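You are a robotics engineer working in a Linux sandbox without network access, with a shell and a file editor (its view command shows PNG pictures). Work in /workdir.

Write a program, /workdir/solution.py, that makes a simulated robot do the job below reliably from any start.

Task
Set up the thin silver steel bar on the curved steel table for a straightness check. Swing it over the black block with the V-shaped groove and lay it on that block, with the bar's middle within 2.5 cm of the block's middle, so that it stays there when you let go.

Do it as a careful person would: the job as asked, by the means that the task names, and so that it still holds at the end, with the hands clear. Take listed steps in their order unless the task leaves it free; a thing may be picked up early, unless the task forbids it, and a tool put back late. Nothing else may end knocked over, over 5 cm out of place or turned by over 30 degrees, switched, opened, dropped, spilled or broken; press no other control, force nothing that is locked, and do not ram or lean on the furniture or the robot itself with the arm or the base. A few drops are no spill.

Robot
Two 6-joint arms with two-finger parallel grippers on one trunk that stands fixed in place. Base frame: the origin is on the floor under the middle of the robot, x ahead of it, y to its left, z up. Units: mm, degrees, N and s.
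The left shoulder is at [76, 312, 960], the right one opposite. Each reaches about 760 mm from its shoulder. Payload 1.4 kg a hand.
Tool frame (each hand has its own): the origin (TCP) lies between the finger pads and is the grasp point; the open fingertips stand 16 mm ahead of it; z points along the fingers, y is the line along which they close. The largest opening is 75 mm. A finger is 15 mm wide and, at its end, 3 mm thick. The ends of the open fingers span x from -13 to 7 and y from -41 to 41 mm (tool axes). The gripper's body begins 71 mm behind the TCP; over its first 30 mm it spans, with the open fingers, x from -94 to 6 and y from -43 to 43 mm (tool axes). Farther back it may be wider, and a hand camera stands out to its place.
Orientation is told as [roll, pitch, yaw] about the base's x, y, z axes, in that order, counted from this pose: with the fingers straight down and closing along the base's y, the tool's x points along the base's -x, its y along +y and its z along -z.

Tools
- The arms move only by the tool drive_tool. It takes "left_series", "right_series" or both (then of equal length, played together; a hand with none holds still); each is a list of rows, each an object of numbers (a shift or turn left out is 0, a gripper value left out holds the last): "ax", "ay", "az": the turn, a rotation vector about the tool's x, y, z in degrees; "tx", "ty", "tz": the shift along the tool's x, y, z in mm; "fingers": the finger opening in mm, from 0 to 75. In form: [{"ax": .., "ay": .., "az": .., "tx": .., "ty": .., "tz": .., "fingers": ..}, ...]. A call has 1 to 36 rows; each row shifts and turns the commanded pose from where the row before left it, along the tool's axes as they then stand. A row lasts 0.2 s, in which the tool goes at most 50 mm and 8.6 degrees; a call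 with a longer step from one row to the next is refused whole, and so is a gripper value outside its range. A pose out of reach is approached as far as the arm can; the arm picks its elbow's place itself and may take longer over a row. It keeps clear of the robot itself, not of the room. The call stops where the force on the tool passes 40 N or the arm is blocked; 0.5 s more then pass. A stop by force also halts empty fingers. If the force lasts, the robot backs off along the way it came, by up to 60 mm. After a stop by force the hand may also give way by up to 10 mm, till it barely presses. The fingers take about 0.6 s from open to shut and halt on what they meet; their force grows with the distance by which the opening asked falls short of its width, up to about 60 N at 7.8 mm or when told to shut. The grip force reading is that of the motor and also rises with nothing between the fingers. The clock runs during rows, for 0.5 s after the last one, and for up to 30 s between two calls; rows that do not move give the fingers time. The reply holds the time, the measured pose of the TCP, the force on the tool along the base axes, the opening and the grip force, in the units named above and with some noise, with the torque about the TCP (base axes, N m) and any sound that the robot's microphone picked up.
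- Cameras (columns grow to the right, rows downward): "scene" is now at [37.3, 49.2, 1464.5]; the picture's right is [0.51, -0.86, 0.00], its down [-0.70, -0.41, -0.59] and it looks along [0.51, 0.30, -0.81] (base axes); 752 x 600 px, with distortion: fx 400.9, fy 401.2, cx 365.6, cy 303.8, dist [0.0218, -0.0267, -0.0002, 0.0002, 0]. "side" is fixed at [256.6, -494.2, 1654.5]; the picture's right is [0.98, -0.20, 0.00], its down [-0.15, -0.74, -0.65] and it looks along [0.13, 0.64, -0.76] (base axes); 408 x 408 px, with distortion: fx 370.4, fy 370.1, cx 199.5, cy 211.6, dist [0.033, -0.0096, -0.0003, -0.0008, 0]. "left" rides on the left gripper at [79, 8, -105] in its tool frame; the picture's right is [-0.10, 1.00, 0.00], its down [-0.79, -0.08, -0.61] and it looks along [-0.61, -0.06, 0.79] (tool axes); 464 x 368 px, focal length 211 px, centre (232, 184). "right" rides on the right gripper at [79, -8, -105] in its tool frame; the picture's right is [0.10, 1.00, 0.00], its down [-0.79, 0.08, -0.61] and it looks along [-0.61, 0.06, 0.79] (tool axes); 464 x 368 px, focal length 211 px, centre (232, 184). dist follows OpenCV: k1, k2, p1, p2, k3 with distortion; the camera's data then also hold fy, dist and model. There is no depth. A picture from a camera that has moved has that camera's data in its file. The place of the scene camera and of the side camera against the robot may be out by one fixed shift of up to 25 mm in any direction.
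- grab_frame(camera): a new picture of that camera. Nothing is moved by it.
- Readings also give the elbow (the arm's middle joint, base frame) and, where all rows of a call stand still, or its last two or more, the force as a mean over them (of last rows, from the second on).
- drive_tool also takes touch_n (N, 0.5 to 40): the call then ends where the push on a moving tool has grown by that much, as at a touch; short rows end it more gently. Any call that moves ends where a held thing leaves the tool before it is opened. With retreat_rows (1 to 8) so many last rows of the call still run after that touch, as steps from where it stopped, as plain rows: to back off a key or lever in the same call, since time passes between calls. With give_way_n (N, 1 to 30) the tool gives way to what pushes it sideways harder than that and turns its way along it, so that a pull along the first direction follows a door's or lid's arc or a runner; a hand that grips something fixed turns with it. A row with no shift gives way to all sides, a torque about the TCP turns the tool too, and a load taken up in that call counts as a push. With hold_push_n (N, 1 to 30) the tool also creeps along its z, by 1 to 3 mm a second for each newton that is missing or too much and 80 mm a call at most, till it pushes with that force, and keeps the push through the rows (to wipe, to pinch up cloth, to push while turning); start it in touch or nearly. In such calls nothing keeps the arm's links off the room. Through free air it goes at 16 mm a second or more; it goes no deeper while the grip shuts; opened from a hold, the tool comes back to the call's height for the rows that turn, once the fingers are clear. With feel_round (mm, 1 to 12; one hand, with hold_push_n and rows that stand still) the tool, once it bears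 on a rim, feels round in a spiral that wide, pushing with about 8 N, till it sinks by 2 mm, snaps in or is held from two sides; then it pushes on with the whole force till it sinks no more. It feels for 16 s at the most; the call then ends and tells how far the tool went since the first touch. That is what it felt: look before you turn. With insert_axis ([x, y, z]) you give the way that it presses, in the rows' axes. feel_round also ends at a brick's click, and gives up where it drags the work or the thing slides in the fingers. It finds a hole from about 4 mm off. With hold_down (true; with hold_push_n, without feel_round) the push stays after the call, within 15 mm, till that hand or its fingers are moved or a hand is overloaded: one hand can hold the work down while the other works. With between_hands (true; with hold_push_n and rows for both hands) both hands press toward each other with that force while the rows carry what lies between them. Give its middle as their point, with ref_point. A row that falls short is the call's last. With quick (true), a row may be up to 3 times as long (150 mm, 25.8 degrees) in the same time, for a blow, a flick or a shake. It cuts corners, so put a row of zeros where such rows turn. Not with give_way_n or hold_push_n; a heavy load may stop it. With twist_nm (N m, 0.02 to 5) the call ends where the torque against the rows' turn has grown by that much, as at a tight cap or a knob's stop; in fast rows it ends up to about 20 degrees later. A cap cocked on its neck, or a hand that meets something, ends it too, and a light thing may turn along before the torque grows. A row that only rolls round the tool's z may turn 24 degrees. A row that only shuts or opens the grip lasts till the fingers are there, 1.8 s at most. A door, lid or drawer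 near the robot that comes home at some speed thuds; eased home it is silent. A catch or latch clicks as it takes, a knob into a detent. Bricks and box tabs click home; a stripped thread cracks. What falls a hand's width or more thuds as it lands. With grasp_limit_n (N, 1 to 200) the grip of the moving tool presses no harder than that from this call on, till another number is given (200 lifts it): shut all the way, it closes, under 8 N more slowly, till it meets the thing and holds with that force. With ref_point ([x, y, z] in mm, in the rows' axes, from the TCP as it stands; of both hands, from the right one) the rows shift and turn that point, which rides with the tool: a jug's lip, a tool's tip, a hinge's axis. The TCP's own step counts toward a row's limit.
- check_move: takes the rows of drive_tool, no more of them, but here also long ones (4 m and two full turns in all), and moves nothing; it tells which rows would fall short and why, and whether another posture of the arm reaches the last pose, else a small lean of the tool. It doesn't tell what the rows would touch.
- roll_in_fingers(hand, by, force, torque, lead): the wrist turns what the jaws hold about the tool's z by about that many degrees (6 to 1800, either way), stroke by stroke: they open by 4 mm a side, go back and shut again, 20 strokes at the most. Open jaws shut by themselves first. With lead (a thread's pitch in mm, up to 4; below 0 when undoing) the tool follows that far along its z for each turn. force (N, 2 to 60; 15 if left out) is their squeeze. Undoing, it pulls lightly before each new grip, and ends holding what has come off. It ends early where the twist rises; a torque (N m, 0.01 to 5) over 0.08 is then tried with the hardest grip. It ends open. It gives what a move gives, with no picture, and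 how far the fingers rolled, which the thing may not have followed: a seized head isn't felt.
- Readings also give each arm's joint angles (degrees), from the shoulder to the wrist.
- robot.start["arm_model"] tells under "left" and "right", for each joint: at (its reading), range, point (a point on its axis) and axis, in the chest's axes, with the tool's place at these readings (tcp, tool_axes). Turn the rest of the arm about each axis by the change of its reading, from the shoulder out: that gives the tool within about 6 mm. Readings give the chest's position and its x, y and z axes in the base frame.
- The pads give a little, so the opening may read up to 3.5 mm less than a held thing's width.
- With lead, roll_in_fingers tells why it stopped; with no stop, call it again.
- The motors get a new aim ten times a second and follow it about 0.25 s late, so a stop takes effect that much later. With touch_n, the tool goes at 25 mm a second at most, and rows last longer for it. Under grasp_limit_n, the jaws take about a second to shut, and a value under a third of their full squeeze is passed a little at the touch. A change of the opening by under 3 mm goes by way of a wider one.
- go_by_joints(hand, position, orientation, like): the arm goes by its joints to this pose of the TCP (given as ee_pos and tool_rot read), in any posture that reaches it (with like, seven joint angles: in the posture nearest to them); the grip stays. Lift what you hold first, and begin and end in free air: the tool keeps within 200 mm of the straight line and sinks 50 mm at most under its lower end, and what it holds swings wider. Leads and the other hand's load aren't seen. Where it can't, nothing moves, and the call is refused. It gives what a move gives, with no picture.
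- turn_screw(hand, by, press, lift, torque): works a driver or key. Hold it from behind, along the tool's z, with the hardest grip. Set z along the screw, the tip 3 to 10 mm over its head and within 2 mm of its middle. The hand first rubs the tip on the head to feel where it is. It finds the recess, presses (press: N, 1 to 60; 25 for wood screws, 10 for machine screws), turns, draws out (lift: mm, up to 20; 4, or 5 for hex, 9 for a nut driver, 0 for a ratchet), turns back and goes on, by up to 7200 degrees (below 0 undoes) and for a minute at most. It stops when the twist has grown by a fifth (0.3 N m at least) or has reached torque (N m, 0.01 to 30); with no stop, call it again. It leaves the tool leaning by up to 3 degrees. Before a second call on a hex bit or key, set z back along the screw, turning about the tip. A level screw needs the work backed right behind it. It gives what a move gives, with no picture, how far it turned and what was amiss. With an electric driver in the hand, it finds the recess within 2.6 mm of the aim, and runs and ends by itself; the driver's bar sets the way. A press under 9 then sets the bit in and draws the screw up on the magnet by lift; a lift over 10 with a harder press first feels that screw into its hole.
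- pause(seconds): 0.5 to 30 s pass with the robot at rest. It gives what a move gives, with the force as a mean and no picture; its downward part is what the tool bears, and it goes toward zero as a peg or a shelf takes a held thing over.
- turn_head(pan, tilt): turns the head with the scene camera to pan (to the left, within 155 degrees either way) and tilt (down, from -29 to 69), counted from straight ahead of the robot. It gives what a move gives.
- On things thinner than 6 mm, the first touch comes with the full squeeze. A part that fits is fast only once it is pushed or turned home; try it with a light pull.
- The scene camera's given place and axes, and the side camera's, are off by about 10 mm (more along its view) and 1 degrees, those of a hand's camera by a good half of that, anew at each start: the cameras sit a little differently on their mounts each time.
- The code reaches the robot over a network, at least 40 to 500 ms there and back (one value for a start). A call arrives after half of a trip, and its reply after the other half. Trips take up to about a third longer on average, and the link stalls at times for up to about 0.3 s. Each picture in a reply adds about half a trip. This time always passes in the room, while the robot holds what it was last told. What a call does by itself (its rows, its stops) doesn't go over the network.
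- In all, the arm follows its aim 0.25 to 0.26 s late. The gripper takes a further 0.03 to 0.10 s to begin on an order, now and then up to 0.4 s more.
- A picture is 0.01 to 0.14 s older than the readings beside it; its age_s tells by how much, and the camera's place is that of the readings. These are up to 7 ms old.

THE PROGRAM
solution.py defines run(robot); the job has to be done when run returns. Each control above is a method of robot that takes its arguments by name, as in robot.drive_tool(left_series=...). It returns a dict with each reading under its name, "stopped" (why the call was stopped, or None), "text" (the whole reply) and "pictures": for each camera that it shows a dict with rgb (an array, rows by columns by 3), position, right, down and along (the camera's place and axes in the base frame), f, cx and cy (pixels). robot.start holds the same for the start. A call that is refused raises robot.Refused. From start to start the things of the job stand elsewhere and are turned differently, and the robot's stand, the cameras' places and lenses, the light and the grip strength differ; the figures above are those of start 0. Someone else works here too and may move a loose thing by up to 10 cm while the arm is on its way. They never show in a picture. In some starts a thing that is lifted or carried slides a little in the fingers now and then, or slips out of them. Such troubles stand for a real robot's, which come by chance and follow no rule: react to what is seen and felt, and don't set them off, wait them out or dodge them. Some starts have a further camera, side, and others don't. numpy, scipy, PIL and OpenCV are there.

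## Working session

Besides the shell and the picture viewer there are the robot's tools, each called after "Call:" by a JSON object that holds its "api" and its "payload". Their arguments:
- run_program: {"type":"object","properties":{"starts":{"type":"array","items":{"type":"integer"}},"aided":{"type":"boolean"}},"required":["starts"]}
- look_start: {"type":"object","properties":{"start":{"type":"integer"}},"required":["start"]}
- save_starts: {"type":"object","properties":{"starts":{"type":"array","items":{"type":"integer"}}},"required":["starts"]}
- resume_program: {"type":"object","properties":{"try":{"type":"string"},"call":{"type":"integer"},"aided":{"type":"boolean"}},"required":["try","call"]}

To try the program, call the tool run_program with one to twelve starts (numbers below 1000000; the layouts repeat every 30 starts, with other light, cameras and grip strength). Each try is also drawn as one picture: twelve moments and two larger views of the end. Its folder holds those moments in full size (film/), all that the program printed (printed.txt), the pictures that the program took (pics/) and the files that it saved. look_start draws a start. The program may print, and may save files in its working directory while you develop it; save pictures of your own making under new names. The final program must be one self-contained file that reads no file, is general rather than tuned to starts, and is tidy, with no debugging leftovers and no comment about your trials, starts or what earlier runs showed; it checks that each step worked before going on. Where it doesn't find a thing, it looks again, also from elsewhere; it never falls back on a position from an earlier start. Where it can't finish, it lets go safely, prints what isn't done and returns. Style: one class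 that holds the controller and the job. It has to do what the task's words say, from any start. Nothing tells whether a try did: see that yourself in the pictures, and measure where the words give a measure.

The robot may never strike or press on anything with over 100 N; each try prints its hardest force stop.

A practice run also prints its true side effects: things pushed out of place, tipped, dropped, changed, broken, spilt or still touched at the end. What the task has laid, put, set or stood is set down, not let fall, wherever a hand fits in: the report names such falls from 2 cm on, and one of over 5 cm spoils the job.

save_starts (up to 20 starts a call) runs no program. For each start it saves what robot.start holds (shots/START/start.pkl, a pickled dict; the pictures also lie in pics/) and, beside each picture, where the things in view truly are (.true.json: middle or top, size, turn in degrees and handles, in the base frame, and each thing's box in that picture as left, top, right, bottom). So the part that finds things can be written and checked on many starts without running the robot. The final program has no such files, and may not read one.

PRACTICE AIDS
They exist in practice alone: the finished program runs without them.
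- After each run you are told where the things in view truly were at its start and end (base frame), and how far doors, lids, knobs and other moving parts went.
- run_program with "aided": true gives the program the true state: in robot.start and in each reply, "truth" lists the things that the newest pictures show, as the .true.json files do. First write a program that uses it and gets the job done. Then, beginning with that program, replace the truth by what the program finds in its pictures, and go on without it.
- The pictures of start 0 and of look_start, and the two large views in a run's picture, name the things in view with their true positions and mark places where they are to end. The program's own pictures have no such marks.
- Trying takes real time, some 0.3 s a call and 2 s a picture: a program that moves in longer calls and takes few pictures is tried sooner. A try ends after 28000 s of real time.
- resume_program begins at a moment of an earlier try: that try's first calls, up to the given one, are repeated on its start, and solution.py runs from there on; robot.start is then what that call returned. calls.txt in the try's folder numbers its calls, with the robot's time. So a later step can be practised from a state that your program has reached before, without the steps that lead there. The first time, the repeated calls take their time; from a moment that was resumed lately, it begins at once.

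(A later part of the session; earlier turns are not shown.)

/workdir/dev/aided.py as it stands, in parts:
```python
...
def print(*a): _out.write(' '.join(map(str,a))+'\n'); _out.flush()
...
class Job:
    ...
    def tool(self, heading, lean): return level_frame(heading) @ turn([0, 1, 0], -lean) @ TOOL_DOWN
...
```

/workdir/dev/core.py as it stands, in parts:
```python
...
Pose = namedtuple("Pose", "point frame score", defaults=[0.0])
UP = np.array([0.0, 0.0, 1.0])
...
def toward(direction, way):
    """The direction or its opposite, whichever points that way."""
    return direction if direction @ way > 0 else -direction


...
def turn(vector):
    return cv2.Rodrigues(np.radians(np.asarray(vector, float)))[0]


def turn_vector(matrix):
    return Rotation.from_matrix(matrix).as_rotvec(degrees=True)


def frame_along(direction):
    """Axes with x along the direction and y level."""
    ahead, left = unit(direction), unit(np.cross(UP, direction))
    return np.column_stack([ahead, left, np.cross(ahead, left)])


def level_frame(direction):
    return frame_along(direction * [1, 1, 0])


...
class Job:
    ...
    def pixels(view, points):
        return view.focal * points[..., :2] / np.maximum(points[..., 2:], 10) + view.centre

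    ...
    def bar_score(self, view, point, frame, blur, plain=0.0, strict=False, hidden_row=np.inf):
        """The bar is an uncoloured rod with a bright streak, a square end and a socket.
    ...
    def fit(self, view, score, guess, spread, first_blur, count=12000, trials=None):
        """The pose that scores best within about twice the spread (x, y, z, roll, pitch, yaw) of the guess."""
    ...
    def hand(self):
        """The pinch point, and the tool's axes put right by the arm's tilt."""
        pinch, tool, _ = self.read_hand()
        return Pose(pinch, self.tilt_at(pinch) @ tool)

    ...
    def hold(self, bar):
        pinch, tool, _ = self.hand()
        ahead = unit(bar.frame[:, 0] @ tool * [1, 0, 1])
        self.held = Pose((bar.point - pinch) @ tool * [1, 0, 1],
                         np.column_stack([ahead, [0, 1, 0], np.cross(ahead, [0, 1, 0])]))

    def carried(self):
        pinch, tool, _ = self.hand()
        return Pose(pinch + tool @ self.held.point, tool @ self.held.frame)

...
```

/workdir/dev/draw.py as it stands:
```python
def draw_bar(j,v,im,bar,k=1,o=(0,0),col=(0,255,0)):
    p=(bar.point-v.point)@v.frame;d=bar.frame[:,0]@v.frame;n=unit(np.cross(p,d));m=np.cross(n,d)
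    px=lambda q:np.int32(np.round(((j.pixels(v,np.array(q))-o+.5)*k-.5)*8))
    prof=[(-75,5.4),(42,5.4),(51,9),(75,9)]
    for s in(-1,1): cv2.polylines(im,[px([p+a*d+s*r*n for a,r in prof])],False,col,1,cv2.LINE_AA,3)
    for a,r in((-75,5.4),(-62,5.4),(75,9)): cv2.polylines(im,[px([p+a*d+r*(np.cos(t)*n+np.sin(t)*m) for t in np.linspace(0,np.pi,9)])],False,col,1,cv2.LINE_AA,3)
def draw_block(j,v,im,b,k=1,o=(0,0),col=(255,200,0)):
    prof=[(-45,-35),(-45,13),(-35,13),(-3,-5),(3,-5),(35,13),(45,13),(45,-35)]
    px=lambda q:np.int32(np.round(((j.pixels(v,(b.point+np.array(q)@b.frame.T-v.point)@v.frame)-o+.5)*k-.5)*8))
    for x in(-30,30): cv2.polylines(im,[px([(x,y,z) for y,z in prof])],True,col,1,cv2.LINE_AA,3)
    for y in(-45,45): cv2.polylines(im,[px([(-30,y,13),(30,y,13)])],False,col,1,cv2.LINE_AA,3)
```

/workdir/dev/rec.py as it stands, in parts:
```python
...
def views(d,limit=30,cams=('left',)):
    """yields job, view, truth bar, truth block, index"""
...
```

View /workdir/dev/v.png

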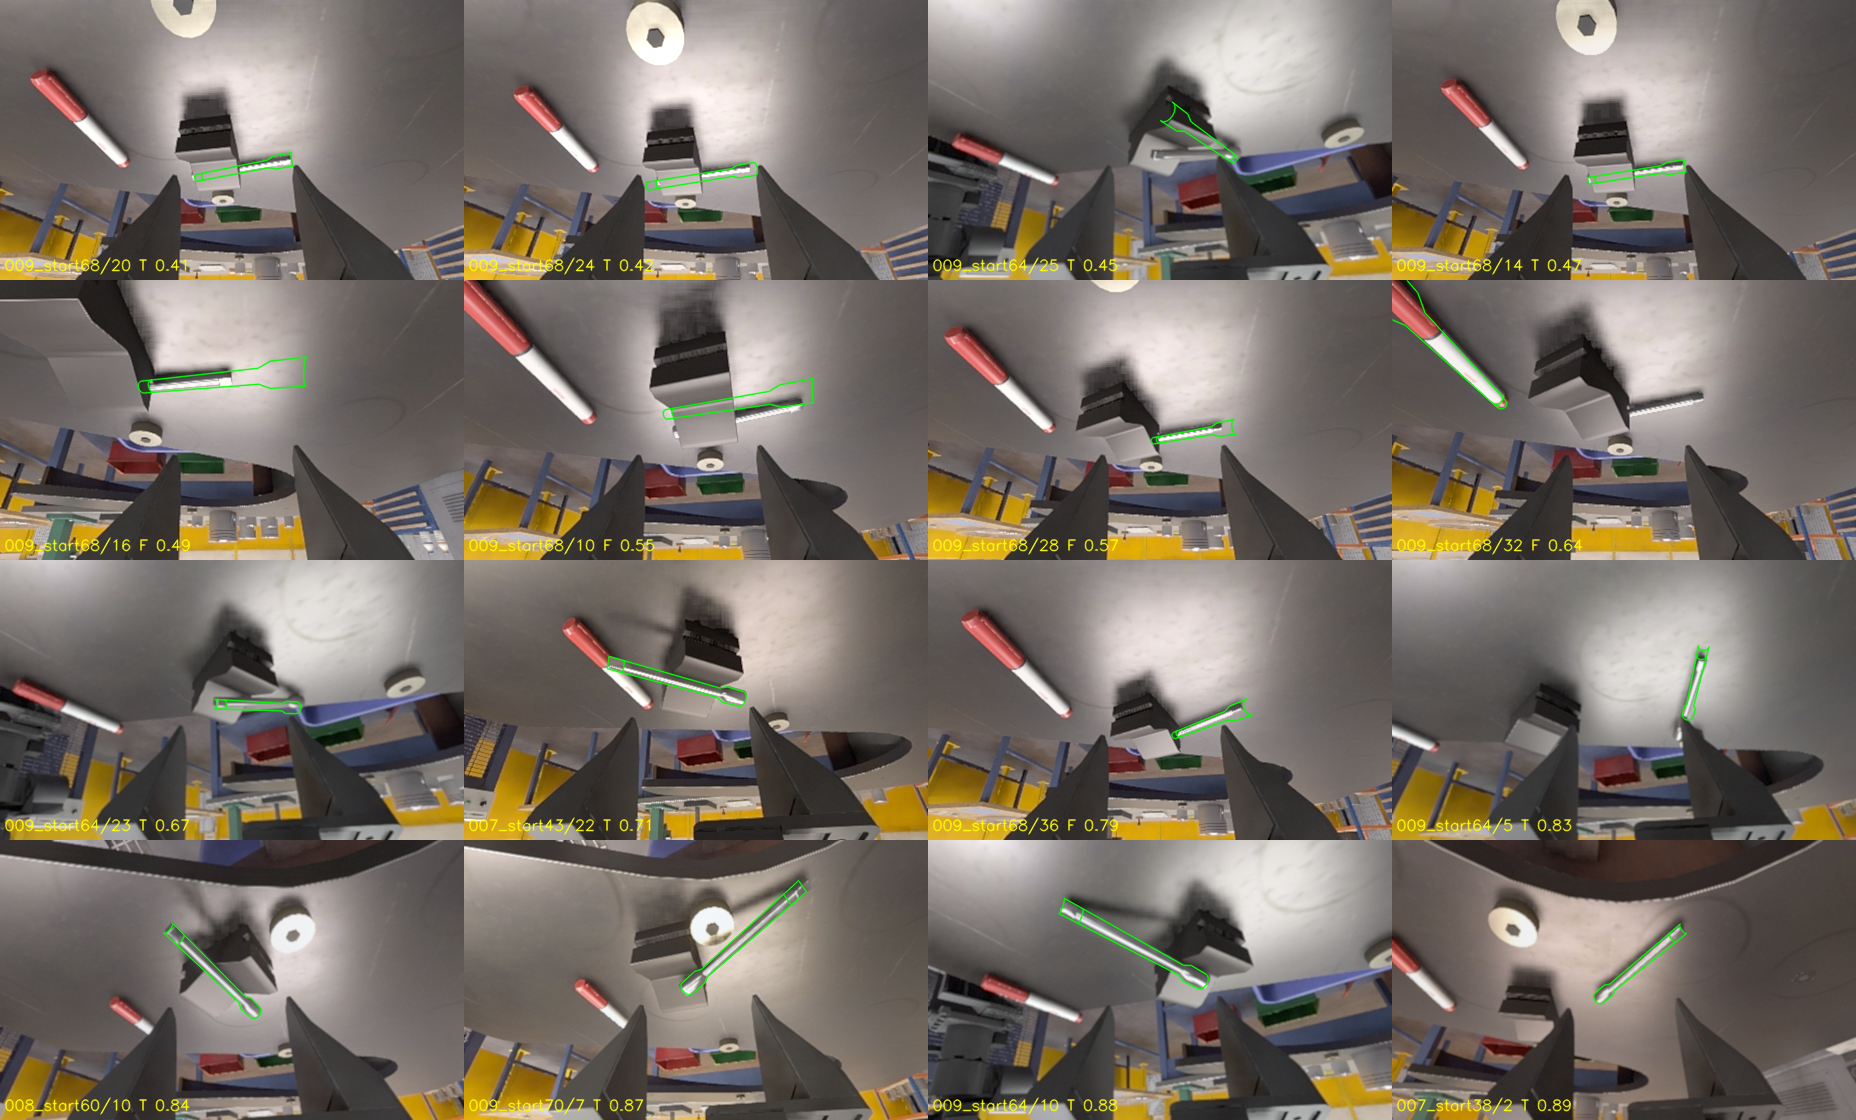

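```bash
cd /workdir/dev && cat > t14.py <<'E'
from rec import *
import re
ims=[]
for d in sorted(glob.glob('/workdir/runs/00[89]*')):
    tr=open(d+'/trace.txt').read()
    M={int(m.group(1)):m.groups()[1:] for m in re.finditer(r'VIEW (\d+) left[^\n]*\n\s+fit bar \(10, 1.2[^)]*\) (\S+) \[(.*?)\] yaw (\S+) pitch (\S+)',tr)}
    if int(sys.argv[1])!=hash(int(d.split('start')[1]))%2: continue
    for j,v,b,k,n in views(d,limit=40):
        if n==1:
            sh=re.search(r'tilt \[(.*?)\]',tr).group(1); j.arm_tilt=np.array(sh.split(),float)
        if n not in M: continue
        s,p,y,pi=M[n]; pinch,tool,_=j.hand()
        ax=turn([0,0,float(y)])[:,0]; g=Pose(pinch+ax*((np.array(p.split(),float)-pinch)@ax),frame_along(ax)); j.hold(g)
        tips=j.pixels(v,(pinch+tool@[5,0,8]-v.point)@v.frame)
        out=[]
        for spread in (10,1.2,2,0,3.5,.7),(12,1.2,7,0,8,.7):
            q=j.fit(v,partial(j.bar_score,hidden_row=tips[1]-3),j.carried(),spread,2,count=12000)
            o=(q.point-pinch)@level_frame(ax);out.append('%.2f along %4.0f up %4.0f pitch %4.0f'%(q.score,o[0],o[2],np.degrees(np.arcsin(q.frame[2,0]))))
        print(d[-11:],'%2d'%n,' | '.join(out),'T z',b.point[2],flush=True)
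E
(OMP_NUM_THREADS=1 python3 t14.py 0 > s0.txt & OMP_NUM_THREADS=1 python3 t14.py 1 > s1.txt; wait); cat s0.txt s1.txt
```

```text
008_start44  6 0.73 along   -1 up    1 pitch    8 | 0.78 along    1 up    0 pitch    8 T z 954.0
008_start46  8 0.79 along    3 up    1 pitch    5 | 0.81 along    2 up    2 pitch    5 T z 954.0
008_start46 13 0.74 along    5 up   -1 pitch   -1 | 0.76 along    8 up    5 pitch    7 T z 954.0
008_start48  6 0.78 along   -9 up   -0 pitch    2 | 0.83 along    0 up   -9 pitch    6 T z 954.0
008_start48 11 0.75 along    4 up    1 pitch   -0 | 0.75 along    3 up    2 pitch   -0 T z 952.0
008_start60  6 0.79 along   -7 up    0 pitch    1 | 0.82 along   -1 up   -4 pitch    3 T z 954.0
008_start62  6 0.81 along   -5 up    1 pitch    6 | 0.84 along   -5 up    1 pitch    6 T z 954.0
009_start64  9 0.80 along   -3 up   -1 pitch    2 | 0.81 along   -1 up   -3 pitch    3 T z 952.0
009_start64 18 0.59 along  -11 up    0 pitch   -1 | 0.63 along   -7 up   15 pitch   16 T z 974.0
009_start64 29 0.42 along    2 up   -2 pitch   -8 | 0.51 along    3 up   -6 pitch  -16 T z 976.0
009_start66  9 0.82 along    5 up   -1 pitch    1 | 0.82 along    5 up   -1 pitch    1 T z 953.0
009_start66 14 0.66 along   -7 up   -1 pitch    7 | 0.74 along   -4 up    4 pitch   13 T z 973.0
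009_start68  9 0.75 along  -11 up   -2 pitch   -1 | 0.79 along   -8 up    3 pitch    8 T z 951.0
009_start70  6 0.79 along   -8 up   -3 pitch    0 | 0.82 along   -6 up   -5 pitch    1 T z 954.0
009_start70 11 0.65 along    4 up    1 pitch    9 | 0.72 along   11 up   -2 pitch   11 T z 970.0
009_start72  6 0.82 along   -6 up   -2 pitch    2 | 0.85 along    0 up   -7 pitch    4 T z 954.0
009_start72 11 0.61 along   -1 up    1 pitch    1 | 0.71 along    5 up   14 pitch   18 T z 970.0
009_start72 16 0.57 along  -12 up   -3 pitch    7 | 0.71 along   -8 up    3 pitch   15 T z 970.0
008_start37  6 0.82 along    2 up   -3 pitch    3 | 0.86 along    3 up   -4 pitch    3 T z 954.0
008_start39  6 0.82 along    5 up   -2 pitch    1 | 0.83 along    5 up   -2 pitch    1 T z 954.0
008_start39 11 0.81 along   -2 up   -0 pitch    0 | 0.84 along    6 up   -6 pitch    3 T z 954.0
008_start43  9 0.76 along    4 up   -3 pitch    2 | 0.78 along    5 up   -4 pitch    2 T z 955.0
008_start45  6 0.80 along   -5 up   -2 pitch    1 | 0.85 along    3 up   -0 pitch   10 T z 954.0
008_start47  6 0.75 along  -16 up    0 pitch    0 | 0.77 along  -12 up   -3 pitch    2 T z 955.0
008_start49  6 0.79 along   -3 up   -4 pitch    3 | 0.85 along   -2 up   -6 pitch    3 T z 954.0
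008_start61  6 0.76 along    7 up   -0 pitch   -1 | 0.76 along    7 up   -0 pitch   -1 T z 954.0
009_start63  6 0.73 along   -3 up   -1 pitch   -0 | 0.73 along   -2 up   -1 pitch    0 T z 954.0
009_start63 11 0.67 along   10 up   -1 pitch    5 | 0.70 along    5 up   -5 pitch   -1 T z 953.0
009_start65  9 0.68 along    7 up   -1 pitch    0 | 0.70 along   19 up   -5 pitch    2 T z 954.0
009_start65 14 0.50 along   13 up    1 pitch   -5 | 0.62 along   38 up  -15 pitch  -10 T z 970.0
009_start67  6 0.87 along    3 up   -2 pitch    2 | 0.89 along    4 up   -3 pitch    3 T z 954.0
009_start67 11 0.66 along   28 up   -0 pitch   -0 | 0.66 along   28 up   -0 pitch   -1 T z 984.0
009_start69  6 0.81 along    1 up   -3 pitch    5 | 0.85 along    2 up   -3 pitch    5 T z 955.0
009_start69 11 0.63 along    4 up    1 pitch   11 | 0.71 along    7 up   -0 pitch   12 T z 973.0
009_start71  6 0.77 along    0 up   -2 pitch    0 | 0.78 along    1 up   -2 pitch    0 T z 954.0
009_start71 15 0.78 along  -44 up   -3 pitch   -1 | 0.81 along  -42 up   -4 pitch   -1 T z 980.0
```

```bash
cd /workdir/dev && cat > t15.py <<'E'
from rec import *
import re
ims=[]
for d in sorted(glob.glob('/workdir/runs/009*'))+['/workdir/runs/008_start48','/workdir/runs/008_start46']:
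    tr=open(d+'/trace.txt').read()
    M={int(m.group(1)):m.groups()[1:] for m in re.finditer(r'VIEW (\d+) left[^\n]*\n\s+fit bar \(14, 9[^)]*\) (\S+) \[(.*?)\] yaw (\S+) pitch (\S+)',tr)}
    if int(sys.argv[1])!=hash(int(d.split('start')[1]))%2 or d.endswith('68'): continue
    for j,v,b,k,n in views(d,limit=30):
        if n==1:
            sh=re.search(r'tilt \[(.*?)\]',tr).group(1); j.arm_tilt=np.array(sh.split(),float)
        if n not in M or n<7: continue
        s,p,y,pi=M[n]
        if float(s)<.42: continue
        g=Pose(np.array(p.split(),float),turn([0,0,float(y)]))
        out=[]
        for spread in (14,9,8,0,3,4),(14,9,10,0,10,4):
            q=max((j.fit(v,j.bar_score,g._replace(frame=g.frame@sw),spread,2) for sw in (np.eye(3),turn(180*UP))),key=lambda p:p.score)
            st=j.bar_score(v,np.float32([(q.point-v.point)@v.frame]),np.float32([v.frame.T@q.frame]),1,strict=True)[0]
            out.append('%.2f (%.2f) z %4.0f pitch %4.0f yaw %4.0f'%(q.score,st,q.point[2],np.degrees(np.arcsin(q.frame[2,0])),np.degrees(np.arctan2(q.frame[1,0],q.frame[0,0]))))
        print(d[-11:],'%2d'%n,' | '.join(out),'T z',b.point[2],round(np.degrees(np.arctan2(b.frame[1,0],b.frame[0,0]))),flush=True)
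E
(OMP_NUM_THREADS=1 python3 t15.py 0 > s0.txt & OMP_NUM_THREADS=1 python3 t15.py 1 > s1.txt; wait); cat s0.txt s1.txt
```

```text
009_start64  7 0.93 (1.21) z  962 pitch    4 yaw  -17 | 0.96 (1.23) z  956 pitch    6 yaw  -17 T z 952.0 -17
009_start64  8 0.98 (1.21) z  959 pitch    2 yaw  -17 | 0.98 (1.21) z  958 pitch    2 yaw  -17 T z 952.0 -17
009_start64 11 0.79 (1.05) z  999 pitch    3 yaw   24 | 0.83 (1.19) z  981 pitch  -18 yaw -154 T z 973.0 28
009_start64 12 0.84 (0.76) z  992 pitch    3 yaw -160 | 0.86 (0.61) z  992 pitch    4 yaw -160 T z 973.0 28
009_start64 13 0.80 (1.00) z  994 pitch    4 yaw   26 | 0.85 (1.12) z  988 pitch   10 yaw   26 T z 973.0 28
009_start64 15 0.81 (1.04) z  975 pitch   -0 yaw   26 | 0.82 (1.04) z  974 pitch   -0 yaw   26 T z 973.0 28
009_start64 16 0.78 (0.96) z  961 pitch    0 yaw   21 | 0.83 (1.11) z  970 pitch   22 yaw   26 T z 973.0 28
009_start64 17 0.77 (0.89) z  960 pitch    5 yaw   22 | 0.83 (1.18) z  977 pitch   14 yaw   27 T z 973.0 28
009_start64 26 0.49 (0.31) z  976 pitch   -3 yaw   23 | 0.51 (0.32) z  979 pitch   -5 yaw   23 T z 976.0 33
009_start64 27 0.38 (0.17) z  971 pitch    5 yaw -161 | 0.44 (-0.42) z  971 pitch  -19 yaw   28 T z 976.0 33
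009_start64 28 0.33 (0.13) z  987 pitch    2 yaw   32 | 0.50 (0.32) z  990 pitch  -20 yaw   31 T z 976.0 33
009_start66  7 0.97 (1.22) z  956 pitch    0 yaw  -18 | 0.97 (1.22) z  955 pitch    0 yaw  -18 T z 953.0 -16
009_start66  8 0.96 (1.24) z  953 pitch    1 yaw  -18 | 0.97 (1.24) z  953 pitch    1 yaw  -18 T z 953.0 -16
009_start66 11 0.82 (1.00) z  964 pitch    1 yaw   -3 | 1.00 (1.35) z  966 pitch   18 yaw   -3 T z 973.0 -1
009_start66 12 0.82 (0.94) z  965 pitch    4 yaw   -3 | 0.94 (1.28) z  971 pitch   21 yaw   -3 T z 973.0 -1
009_start66 13 0.79 (0.95) z  964 pitch    6 yaw   -3 | 0.92 (1.21) z  969 pitch   16 yaw   -3 T z 973.0 -1
009_start70  8 0.79 (1.01) z  980 pitch    5 yaw  -61 | 0.92 (1.19) z  964 pitch   20 yaw  -64 T z 970.0 -64
009_start70  9 0.75 (0.68) z  979 pitch    4 yaw  -61 | 0.88 (1.07) z  974 pitch   20 yaw  -63 T z 970.0 -64
009_start70 10 0.82 (1.09) z  980 pitch    8 yaw  -65 | 0.92 (1.11) z  976 pitch   11 yaw  -64 T z 970.0 -64
009_start72  8 0.91 (1.14) z  960 pitch   -2 yaw  -20 | 0.91 (1.22) z  961 pitch   18 yaw  -22 T z 970.0 -18
009_start72  9 0.92 (1.20) z  956 pitch    3 yaw  -20 | 0.92 (1.28) z  968 pitch   14 yaw  -21 T z 970.0 -18
009_start72 10 0.89 (1.19) z  957 pitch    3 yaw  -19 | 0.97 (1.34) z  962 pitch   18 yaw  -22 T z 970.0 -18
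009_start72 13 0.86 (1.12) z  958 pitch    3 yaw  -21 | 0.91 (1.22) z  964 pitch   16 yaw  -23 T z 970.0 -21
009_start72 14 0.79 (1.02) z  961 pitch    3 yaw  -22 | 0.90 (1.20) z  963 pitch   17 yaw  -24 T z 970.0 -21
009_start72 15 0.74 (1.01) z  956 pitch    6 yaw  -21 | 0.94 (1.22) z  962 pitch   18 yaw  -24 T z 970.0 -21
008_start48  8 1.00 (1.40) z  955 pitch    2 yaw   -5 | 1.01 (1.41) z  953 pitch    3 yaw   -5 T z 952.0 -3
008_start48  9 1.00 (1.39) z  956 pitch    2 yaw   -5 | 1.00 (1.39) z  956 pitch    3 yaw   -5 T z 952.0 -3
008_start48 10 0.98 (1.36) z  959 pitch    0 yaw   -5 | 0.98 (1.36) z  954 pitch    3 yaw   -5 T z 952.0 -3
008_start46  7 0.87 (1.17) z  952 pitch    1 yaw  -26 | 0.87 (1.17) z  952 pitch    2 yaw  -26 T z 954.0 -28
008_start46 10 0.88 (1.24) z  959 pitch   -1 yaw  -21 | 0.89 (1.19) z  954 pitch    5 yaw  -21 T z 954.0 -22
008_start46 11 0.86 (1.13) z  960 pitch    1 yaw  -21 | 0.87 (1.19) z  962 pitch   -3 yaw  -21 T z 954.0 -22
008_start46 12 0.87 (1.22) z  955 pitch   -0 yaw  -21 | 0.87 (1.21) z  956 pitch   -1 yaw  -21 T z 954.0 -22
009_start63  8 0.90 (1.15) z  957 pitch   -0 yaw  -81 | 0.90 (1.15) z  957 pitch   -1 yaw  -81 T z 953.0 -84
009_start63  9 0.90 (1.16) z  951 pitch    2 yaw  -82 | 0.91 (1.17) z  951 pitch    2 yaw  -82 T z 953.0 -84
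009_start63 10 0.85 (1.09) z  952 pitch    1 yaw  -82 | 0.85 (1.09) z  952 pitch    1 yaw  -82 T z 953.0 -84
009_start65  7 0.85 (1.01) z  944 pitch    4 yaw  -31 | 0.87 (1.01) z  941 pitch    5 yaw  -31 T z 954.0 -30
009_start65  8 0.88 (1.12) z  951 pitch    2 yaw  -30 | 0.88 (1.12) z  950 pitch    2 yaw  -30 T z 954.0 -30
009_start65 11 0.82 (1.22) z  979 pitch    8 yaw   -3 | 0.98 (1.30) z  969 pitch   15 yaw   -2 T z 970.0 0
009_start65 12 0.76 (0.96) z  963 pitch    5 yaw   -5 | 0.95 (1.28) z  965 pitch   20 yaw   -3 T z 970.0 0
009_start65 13 0.74 (0.83) z  961 pitch    8 yaw   -0 | 0.92 (1.25) z  967 pitch   17 yaw   -2 T z 970.0 0
009_start67  8 0.68 (0.69) z  985 pitch   -1 yaw  -94 | 0.77 (0.52) z  970 pitch  -26 yaw  -92 T z 983.0 -92
009_start67  9 0.91 (1.09) z  985 pitch   -1 yaw  -96 | 0.91 (1.09) z  984 pitch   -1 yaw  -96 T z 983.0 -92
009_start67 10 0.92 (1.13) z  981 pitch    0 yaw  -97 | 0.92 (1.13) z  981 pitch    0 yaw  -97 T z 983.0 -92
009_start69  8 0.78 (0.75) z  955 pitch   -3 yaw   67 | 0.79 (0.78) z  957 pitch   -4 yaw   67 T z 972.0 76
009_start69  9 0.75 (0.96) z  958 pitch   -2 yaw   73 | 0.85 (1.15) z  950 pitch  -20 yaw   69 T z 972.0 76
009_start69 10 0.81 (1.10) z  973 pitch    9 yaw   78 | 0.91 (1.10) z  972 pitch   11 yaw   78 T z 972.0 76
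009_start71  8 0.87 (1.10) z  960 pitch    3 yaw  -17 | 0.88 (1.09) z  957 pitch    4 yaw  -17 T z 980.0 -17
009_start71  9 0.90 (1.23) z  973 pitch   -3 yaw  -19 | 0.92 (1.24) z  975 pitch   -4 yaw  -19 T z 980.0 -17
009_start71 10 0.85 (1.09) z  964 pitch    1 yaw  -18 | 0.86 (1.06) z  963 pitch    2 yaw  -20 T z 980.0 -17
009_start71 12 0.87 (1.17) z  966 pitch    1 yaw  -16 | 0.87 (1.16) z  966 pitch    1 yaw  -16 T z 980.0 -12
009_start71 13 0.88 (1.15) z  961 pitch    2 yaw  -15 | 0.89 (1.16) z  953 pitch    6 yaw  -14 T z 980.0 -12
009_start71 14 0.78 (0.92) z  955 pitch    7 yaw  -17 | 0.84 (0.93) z  952 pitch    8 yaw  -17 T z 980.0 -12
```

```bash
cd /workdir/runs && grep -A1 "STOP" 00[6-9]*/trace.txt | grep -v "left the tool" | grep -A1 STOP | cut -c1-200; grep -h "calls 3" 00[78]*/trace.txt | head -30
```

```text
009_start71/trace.txt:      !! STOP drive_tool stopped in row 1 (left hand): the force on the tool passed its limit at 40 N (the readings are from after the stop); the commanded pose is now the measur
009_start71/trace.txt-  < pick False 
--
009_start71/trace.txt:      !! STOP drive_tool stopped in row 10 (left hand): the arm was blocked (hand on something outside); the commanded pose is now the measured one
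009_start71/trace.txt-    move [504 179 951] err [29 -6 25] [-2 -8 0] q [15 23 81 39 88 -1] calls 3 True
    move [588 161 983] err [8 -0 12] [-2 -21 1] q [6 48 39 70 47 -88] calls 3 True
    move [561 241 1077] err [-3 0 8] [2 -24 3] q [3 26 54 64 66 -67] calls 3 True
    move [595 145 981] err [2 -1 15] [1 -19 0] q [14 46 40 65 70 -67] calls 3 True
    move [608 145 1040] err [-2 -0 -4] [1 -5 0] q [14 42 41 61 72 -68] calls 3 True
```

```bash
cd /workdir/dev && cat > t16.py <<'E'
from rec import *
import re
for d in sorted(glob.glob('/workdir/runs/008*')):
    tr=open(d+'/trace.txt').read()
    M={int(m.group(1)):m.groups()[1:] for m in re.finditer(r'VIEW (\d+) left[^\n]*\n\s+fit bar \(14, 9[^)]*\) (\S+) \[(.*?)\] yaw (\S+) pitch (\S+)',tr)}
    if int(sys.argv[1])!=hash(int(d.split('start')[1]))%2 or d.endswith('68'): continue
    for j,v,b,k,n in views(d,limit=8):
        if n==1:
            sh=re.search(r'tilt \[(.*?)\]',tr).group(1); j.arm_tilt=np.array(sh.split(),float)
        if n not in M: continue
        s,p,y,pi=M[n]
        if float(s)<.42: continue
        g=Pose(np.array(p.split(),float),turn([0,0,float(y)]))
        out=[]
        for spread,st in ((14,9,8,0,3,4),False),((14,9,8,0,3,4),True),((14,9,8,0,10,4),True):
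            q=max((j.fit(v,partial(j.bar_score,strict=st),g._replace(frame=g.frame@sw),spread,2) for sw in (np.eye(3),turn(180*UP))),key=lambda p:p.score)
            o=(q.point-b.point)@level_frame(toward(b.frame[:,0],v.frame[:,2]))
            out.append('%.2f [%3.0f %3.0f %3.0f] p %3.0f y %4.0f'%(q.score,*o,np.degrees(np.arcsin(q.frame[2,0])),turn_vector(q.frame@b.frame.T)[2]))
        print(d[-11:],'%2d'%n,' | '.join(out),flush=True)
E
(OMP_NUM_THREADS=1 python3 t16.py 0 > s0.txt & OMP_NUM_THREADS=1 python3 t16.py 1 > s1.txt; wait); cat s0.txt s1.txt
```

```text
008_start44  3 0.89 [ -1  10  17] p   3 y   -0 | 1.11 [ -4  10  20] p   2 y   -0 | 1.12 [  1  10  16] p   3 y   -0
008_start44  4 0.87 [  3   9  14] p   3 y    0 | 1.03 [  4   8  14] p   3 y   -1 | 1.05 [ 18   7   4] p   7 y   -1
008_start44  5 0.86 [  4   8  14] p   2 y    1 | 1.04 [ -0   6  18] p   2 y   -1 | 1.05 [  8   6  12] p   4 y   -0
008_start46  3 0.83 [  3   9  -5] p   1 y    2 | 1.10 [  1   7  -4] p   1 y    1 | 1.10 [  3   7  -5] p   1 y    1
008_start46  5 0.87 [  5   8  -7] p   3 y    2 | 1.05 [  5   8  -7] p   3 y    2 | 1.07 [ 20   7 -20] p   7 y    2
008_start46  6 0.86 [ 11   6  -7] p   3 y    2 | 1.09 [  9   6  -6] p   2 y    1 | 1.10 [ 24   7 -16] p   7 y    0
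008_start46  7 0.87 [  6   5  -2] p   2 y    2 | 1.17 [  6   5  -2] p   2 y    2 | 1.17 [  6   5  -2] p   2 y    2
008_start48  3 0.87 [  1   4   1] p   3 y    1 | 0.98 [  1   4  -0] p   1 y    1 | 0.99 [  3   4  -1] p   4 y    1
008_start48  4 0.88 [  9   2  -6] p   5 y    1 | 0.94 [  0   1   2] p   1 y   -0 | 0.97 [ 17   1 -13] p   8 y    1
008_start48  5 0.90 [ 14   2 -12] p   6 y    2 | 0.99 [ 14   1 -10] p   7 y    0 | 1.05 [ 17   1 -13] p   8 y    0
008_start60  3 0.84 [  7   3  -3] p   4 y   -1 | 0.96 [  8   2  -4] p   5 y   -1 | 0.99 [ 13   2  -9] p   7 y   -1
008_start60  4 0.84 [  8   0  -3] p   4 y   -2 | 0.99 [ 10  -0  -5] p   5 y   -2 | 1.02 [ 12  -1  -6] p   6 y   -2
008_start60  5 0.85 [ 15   0  -9] p   7 y   -1 | 1.02 [ 10   0  -5] p   5 y   -2 | 1.06 [ 17  -0 -11] p   8 y   -2
008_start62  3 0.90 [ 12   1  -8] p   5 y   -1 | 1.09 [ 10   1  -7] p   5 y   -1 | 1.12 [ 13   1  -9] p   6 y   -1
008_start62  4 0.91 [  8  -1  -4] p   4 y   -1 | 1.11 [ 11  -1  -6] p   5 y    0 | 1.15 [ 21  -2 -13] p   7 y   -0
008_start62  5 0.93 [ 14  -0  -5] p   7 y   -0 | 1.08 [ 13  -1  -7] p   5 y   -1 | 1.12 [ 15  -0  -6] p   7 y   -0
008_start37  3 0.91 [  5   1  -2] p   3 y   -1 | 1.09 [  3   2  -1] p   2 y   -1 | 1.10 [ 15   2 -11] p   6 y   -1
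008_start37  4 0.93 [ 11  -0  -7] p   4 y   -1 | 1.13 [ 10  -0  -7] p   4 y   -1 | 1.15 [ 12  -0  -8] p   5 y   -1
008_start37  5 0.96 [ 10  -1  -5] p   4 y   -0 | 1.14 [  9  -1  -5] p   3 y   -1 | 1.15 [  9  -1  -5] p   4 y   -1
008_start39  3 0.93 [  5   5  -2] p   3 y    1 | 1.15 [  6   5  -3] p   4 y    1 | 1.18 [ 15   4 -11] p   7 y    2
008_start39  4 0.99 [ -1   3   7] p   1 y    0 | 1.21 [ -1   3   6] p   1 y    1 | 1.21 [ -2   3   6] p   1 y    0
008_start39  5 0.96 [ -2   3   7] p   0 y    1 | 1.19 [ -1   3   6] p   0 y    1 | 1.20 [ -1   3   6] p   1 y    1
008_start43  3 0.85 [  6   9   3] p   4 y    1 | 1.04 [  8   8   1] p   5 y   -0 | 1.07 [ 10   8  -1] p   6 y   -0
008_start43  4 0.80 [ 21   4  -3] p   0 y   -2 | 0.95 [ 22   4  -4] p   1 y   -2 | 0.95 [ 22   4  -3] p  -0 y   -2
008_start43  6 0.91 [  2  11   4] p   4 y    0 | 1.11 [  2  10   3] p   4 y    0 | 1.14 [  5  10  -0] p   5 y    0
008_start43  7 0.87 [  3   8   2] p   3 y    1 | 1.06 [  7   6  -1] p   5 y   -0 | 1.08 [  8   6  -2] p   6 y   -0
008_start45  3 0.87 [  3   6   1] p   2 y    3 | 0.99 [  8   6  -4] p   4 y    3 | 1.01 [  9   6  -5] p   4 y    3
008_start45  4 0.91 [ 10   0  -4] p   4 y    2 | 1.08 [ 11   0  -4] p   4 y    2 | 1.11 [ 22  -1 -13] p   8 y    2
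008_start45  5 0.91 [  8  -1  -1] p   3 y    2 | 1.09 [  7  -1  -0] p   3 y    1 | 1.12 [ 15  -1  -6] p   5 y    2
008_start47  3 0.92 [  2   6  -0] p   3 y    1 | 1.15 [  2   6  -0] p   3 y    1 | 1.16 [  3   6  -1] p   3 y    1
008_start47  4 0.91 [  7   5  -2] p   4 y    2 | 1.07 [  7   5  -1] p   4 y    1 | 1.11 [ 14   4  -7] p   7 y    1
008_start47  5 0.90 [ 13   4  -6] p   6 y    2 | 1.09 [ 12   4  -5] p   6 y    1 | 1.15 [ 17   4 -10] p   8 y    1
008_start49  3 0.87 [  3   7  -2] p   3 y    2 | 1.05 [  1   6  -0] p   3 y    1 | 1.07 [  6   6  -5] p   5 y    0
008_start49  4 0.88 [  5   4  -2] p   4 y    0 | 1.07 [  7   4  -3] p   4 y    0 | 1.11 [ 17   3 -12] p   8 y    1
008_start49  5 0.92 [ 12   3  -7] p   6 y    1 | 1.13 [ 13   2  -9] p   7 y    1 | 1.19 [ 14   3 -10] p   8 y    1
008_start61  3 0.95 [  7   4 -16] p   2 y    1 | 1.20 [  7   5 -16] p   2 y    1 | 1.21 [  8   5 -17] p   3 y    1
008_start61  4 1.00 [ 11   1 -18] p   3 y    1 | 1.28 [ 10   1 -17] p   2 y    1 | 1.29 [ 11   1 -17] p   3 y    1
008_start61  5 0.98 [  9   1 -15] p   2 y    0 | 1.26 [  8   2 -14] p   2 y    1 | 1.26 [  9   2 -15] p   2 y    1
```

```bash
cd /workdir/dev && cat > t17.py <<'E'
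from rec import *
import re
for d in sorted(glob.glob('/workdir/runs/00[789]*')):
    tr=open(d+'/trace.txt').read()
    M={int(m.group(1)):m.groups()[1:] for m in re.finditer(r'VIEW (\d+) left[^\n]*\n\s+fit block \(15[^)]*\) (\S+) \[(.*?)\] yaw (\S+) pitch \S+ [^\n]*\n\s+(fit bar \(25|< find_block)',tr)}
    if int(sys.argv[1])!=hash(int(d.split('start')[1]))%2 or d.endswith('68'): continue
    for j,v,b,k,n in views(d,limit=40):
        if n not in M: continue
        s,p,y,kind=M[n]
        blk=j.fit(v,j.block_score,Pose(np.array(p.split(),float),turn([0,0,float(y)])),(15,15,15,5,5,6),5)
        out=[]
        for st in False,True:
            q=max((j.fit(v,partial(j.bar_score,strict=st),blk._replace(frame=blk.frame@sw),(25,1.5,2,0,1.5,1),2) for sw in (np.eye(3),turn(180*UP))),key=lambda p:p.score)
            out.append('%.2f off %4.0f'%(q.score,(q.point-blk.point)@blk.frame[:,0]))
        print(d[-11:],'%2d'%n,'LAID' if 'bar' in kind else 'none',' | '.join(out),'T %4.0f'%((b.point-k.point)@blk.frame[:,0]),flush=True)
E
(OMP_NUM_THREADS=1 python3 t17.py 0 > s0.txt & OMP_NUM_THREADS=1 python3 t17.py 1 > s1.txt; wait); cat s0.txt s1.txt | sort -k3,3 -k8,8n
```

```text
009_start64 23 LAID 0.39 off   25 | 0.07 off   25 T   52
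009_start64 24 LAID 0.31 off    0 | 0.10 off   -0 T   52
007_start37 22 LAID 0.79 off   28 | 0.87 off   24 T   28
007_start37 25 LAID 0.80 off   28 | 0.89 off   23 T   28
008_start60 10 LAID 0.82 off  -11 | 0.89 off  -11 T  -10
007_start38 10 LAID 0.79 off   -1 | 0.91 off   -1 T   -2
008_start37 11 LAID 0.77 off   12 | 0.91 off   12 T   12
008_start47 11 LAID 0.78 off   -5 | 0.91 off   -6 T   -4
008_start48 15 LAID 0.81 off   -2 | 0.92 off   -3 T   -1
009_start64 33 LAID 0.85 off    2 | 0.93 off    2 T    4
009_start67 15 LAID 0.77 off    9 | 0.93 off    9 T   10
009_start69 15 LAID 0.80 off   -3 | 0.94 off   -4 T   -2
007_start32 12 LAID 0.90 off    2 | 0.97 off    0 T    2
008_start44 11 LAID 0.83 off    7 | 0.97 off    5 T    6
008_start46 17 LAID 0.87 off    5 | 0.97 off    5 T    5
009_start70 15 LAID 0.82 off    5 | 0.97 off    4 T    5
007_start34 11 LAID 0.90 off   -4 | 1.02 off   -5 T   -3
007_start36 11 LAID 0.92 off    4 | 1.03 off    4 T    3
008_start62 10 LAID 0.86 off   -7 | 1.03 off   -6 T   -6
009_start65 18 LAID 0.84 off  -10 | 1.05 off  -10 T  -12
008_start39 15 LAID 0.88 off   -8 | 1.06 off   -8 T   -6
009_start66 18 LAID 0.94 off   -5 | 1.06 off   -5 T   -6
008_start45 11 LAID 0.91 off  -11 | 1.08 off  -10 T  -10
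007_start35 22 LAID 0.94 off    3 | 1.10 off    3 T    1
009_start71 20 LAID 0.84 off    5 | 1.10 off    4 T    4
007_start41 14 LAID 0.86 off    3 | 1.12 off    3 T    2
009_start63 15 LAID 0.84 off   -2 | 1.12 off   -2 T   -2
007_start33 14 LAID 0.85 off   -1 | 1.13 off   -1 T    1
008_start49 10 LAID 0.86 off   -7 | 1.14 off   -8 T   -7
007_start42 18 LAID 0.89 off    4 | 1.15 off    3 T    4
009_start72 20 LAID 0.89 off   -0 | 1.18 off    0 T   -1
008_start61 10 LAID 1.00 off    6 | 1.22 off    6 T    4
007_start35  1 none 0.14 off  -13 | -0.02 off  -13 T  -55
009_start64  1 none 0.32 off   29 | -0.01 off   -8 T   41
007_start34  1 none 0.35 off   30 | 0.02 off   30 T   40
007_start36  1 none 0.31 off   20 | 0.04 off   17 T   18
008_start61  1 none 0.27 off   -7 | 0.05 off  -17 T -154
008_start47  1 none 0.28 off   34 | 0.06 off   33 T  229
007_start43  1 none 0.24 off   38 | 0.08 off   38 T  172
008_start62  1 none 0.13 off   11 | 0.08 off   10 T   15
008_start43  1 none 0.24 off   38 | 0.09 off   38 T  172
008_start44  1 none 0.37 off   18 | 0.09 off   15 T  -27
009_start66  1 none 0.39 off   22 | 0.11 off   18 T   20
008_start60  1 none 0.32 off   25 | 0.13 off   25 T  139
008_start48  1 none 0.41 off   24 | 0.15 off   24 T  -58
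007_start39  1 none 0.23 off   46 | 0.16 off   45 T  151
008_start37  1 none 0.26 off   36 | 0.16 off   36 T   26
007_start37  1 none 0.27 off   35 | 0.17 off   36 T   26
008_start39  1 none 0.23 off   46 | 0.17 off   31 T  151
009_start65  1 none 0.39 off  -31 | 0.19 off  -30 T  -58
009_start67  1 none 0.29 off   36 | 0.19 off   33 T   23
009_start71  1 none 0.34 off   25 | 0.19 off   24 T   20
009_start70  1 none 0.27 off   23 | 0.21 off   23 T  127
008_start49  1 none 0.27 off   20 | 0.22 off   15 T  -30
007_start38  1 none 0.25 off  -32 | 0.23 off  -32 T -143
007_start40  1 none 0.27 off   26 | 0.23 off   23 T  129
009_start63  1 none 0.26 off   28 | 0.24 off   29 T -171
009_start72  1 none 0.28 off   -2 | 0.24 off   17 T   40
009_start69  1 none 0.26 off   45 | 0.25 off   31 T  148
007_start41  1 none 0.31 off  -36 | 0.27 off  -36 T   21
007_start33  1 none 0.31 off  -26 | 0.29 off   33 T -170
008_start45  1 none 0.36 off   23 | 0.30 off   23 T -109
008_start46  1 none 0.30 off  -44 | 0.31 off  -44 T  308
007_start32  1 none 0.42 off   26 | 0.32 off   21 T   15
007_start42  1 none 0.32 off  -43 | 0.32 off    0 T   40
```

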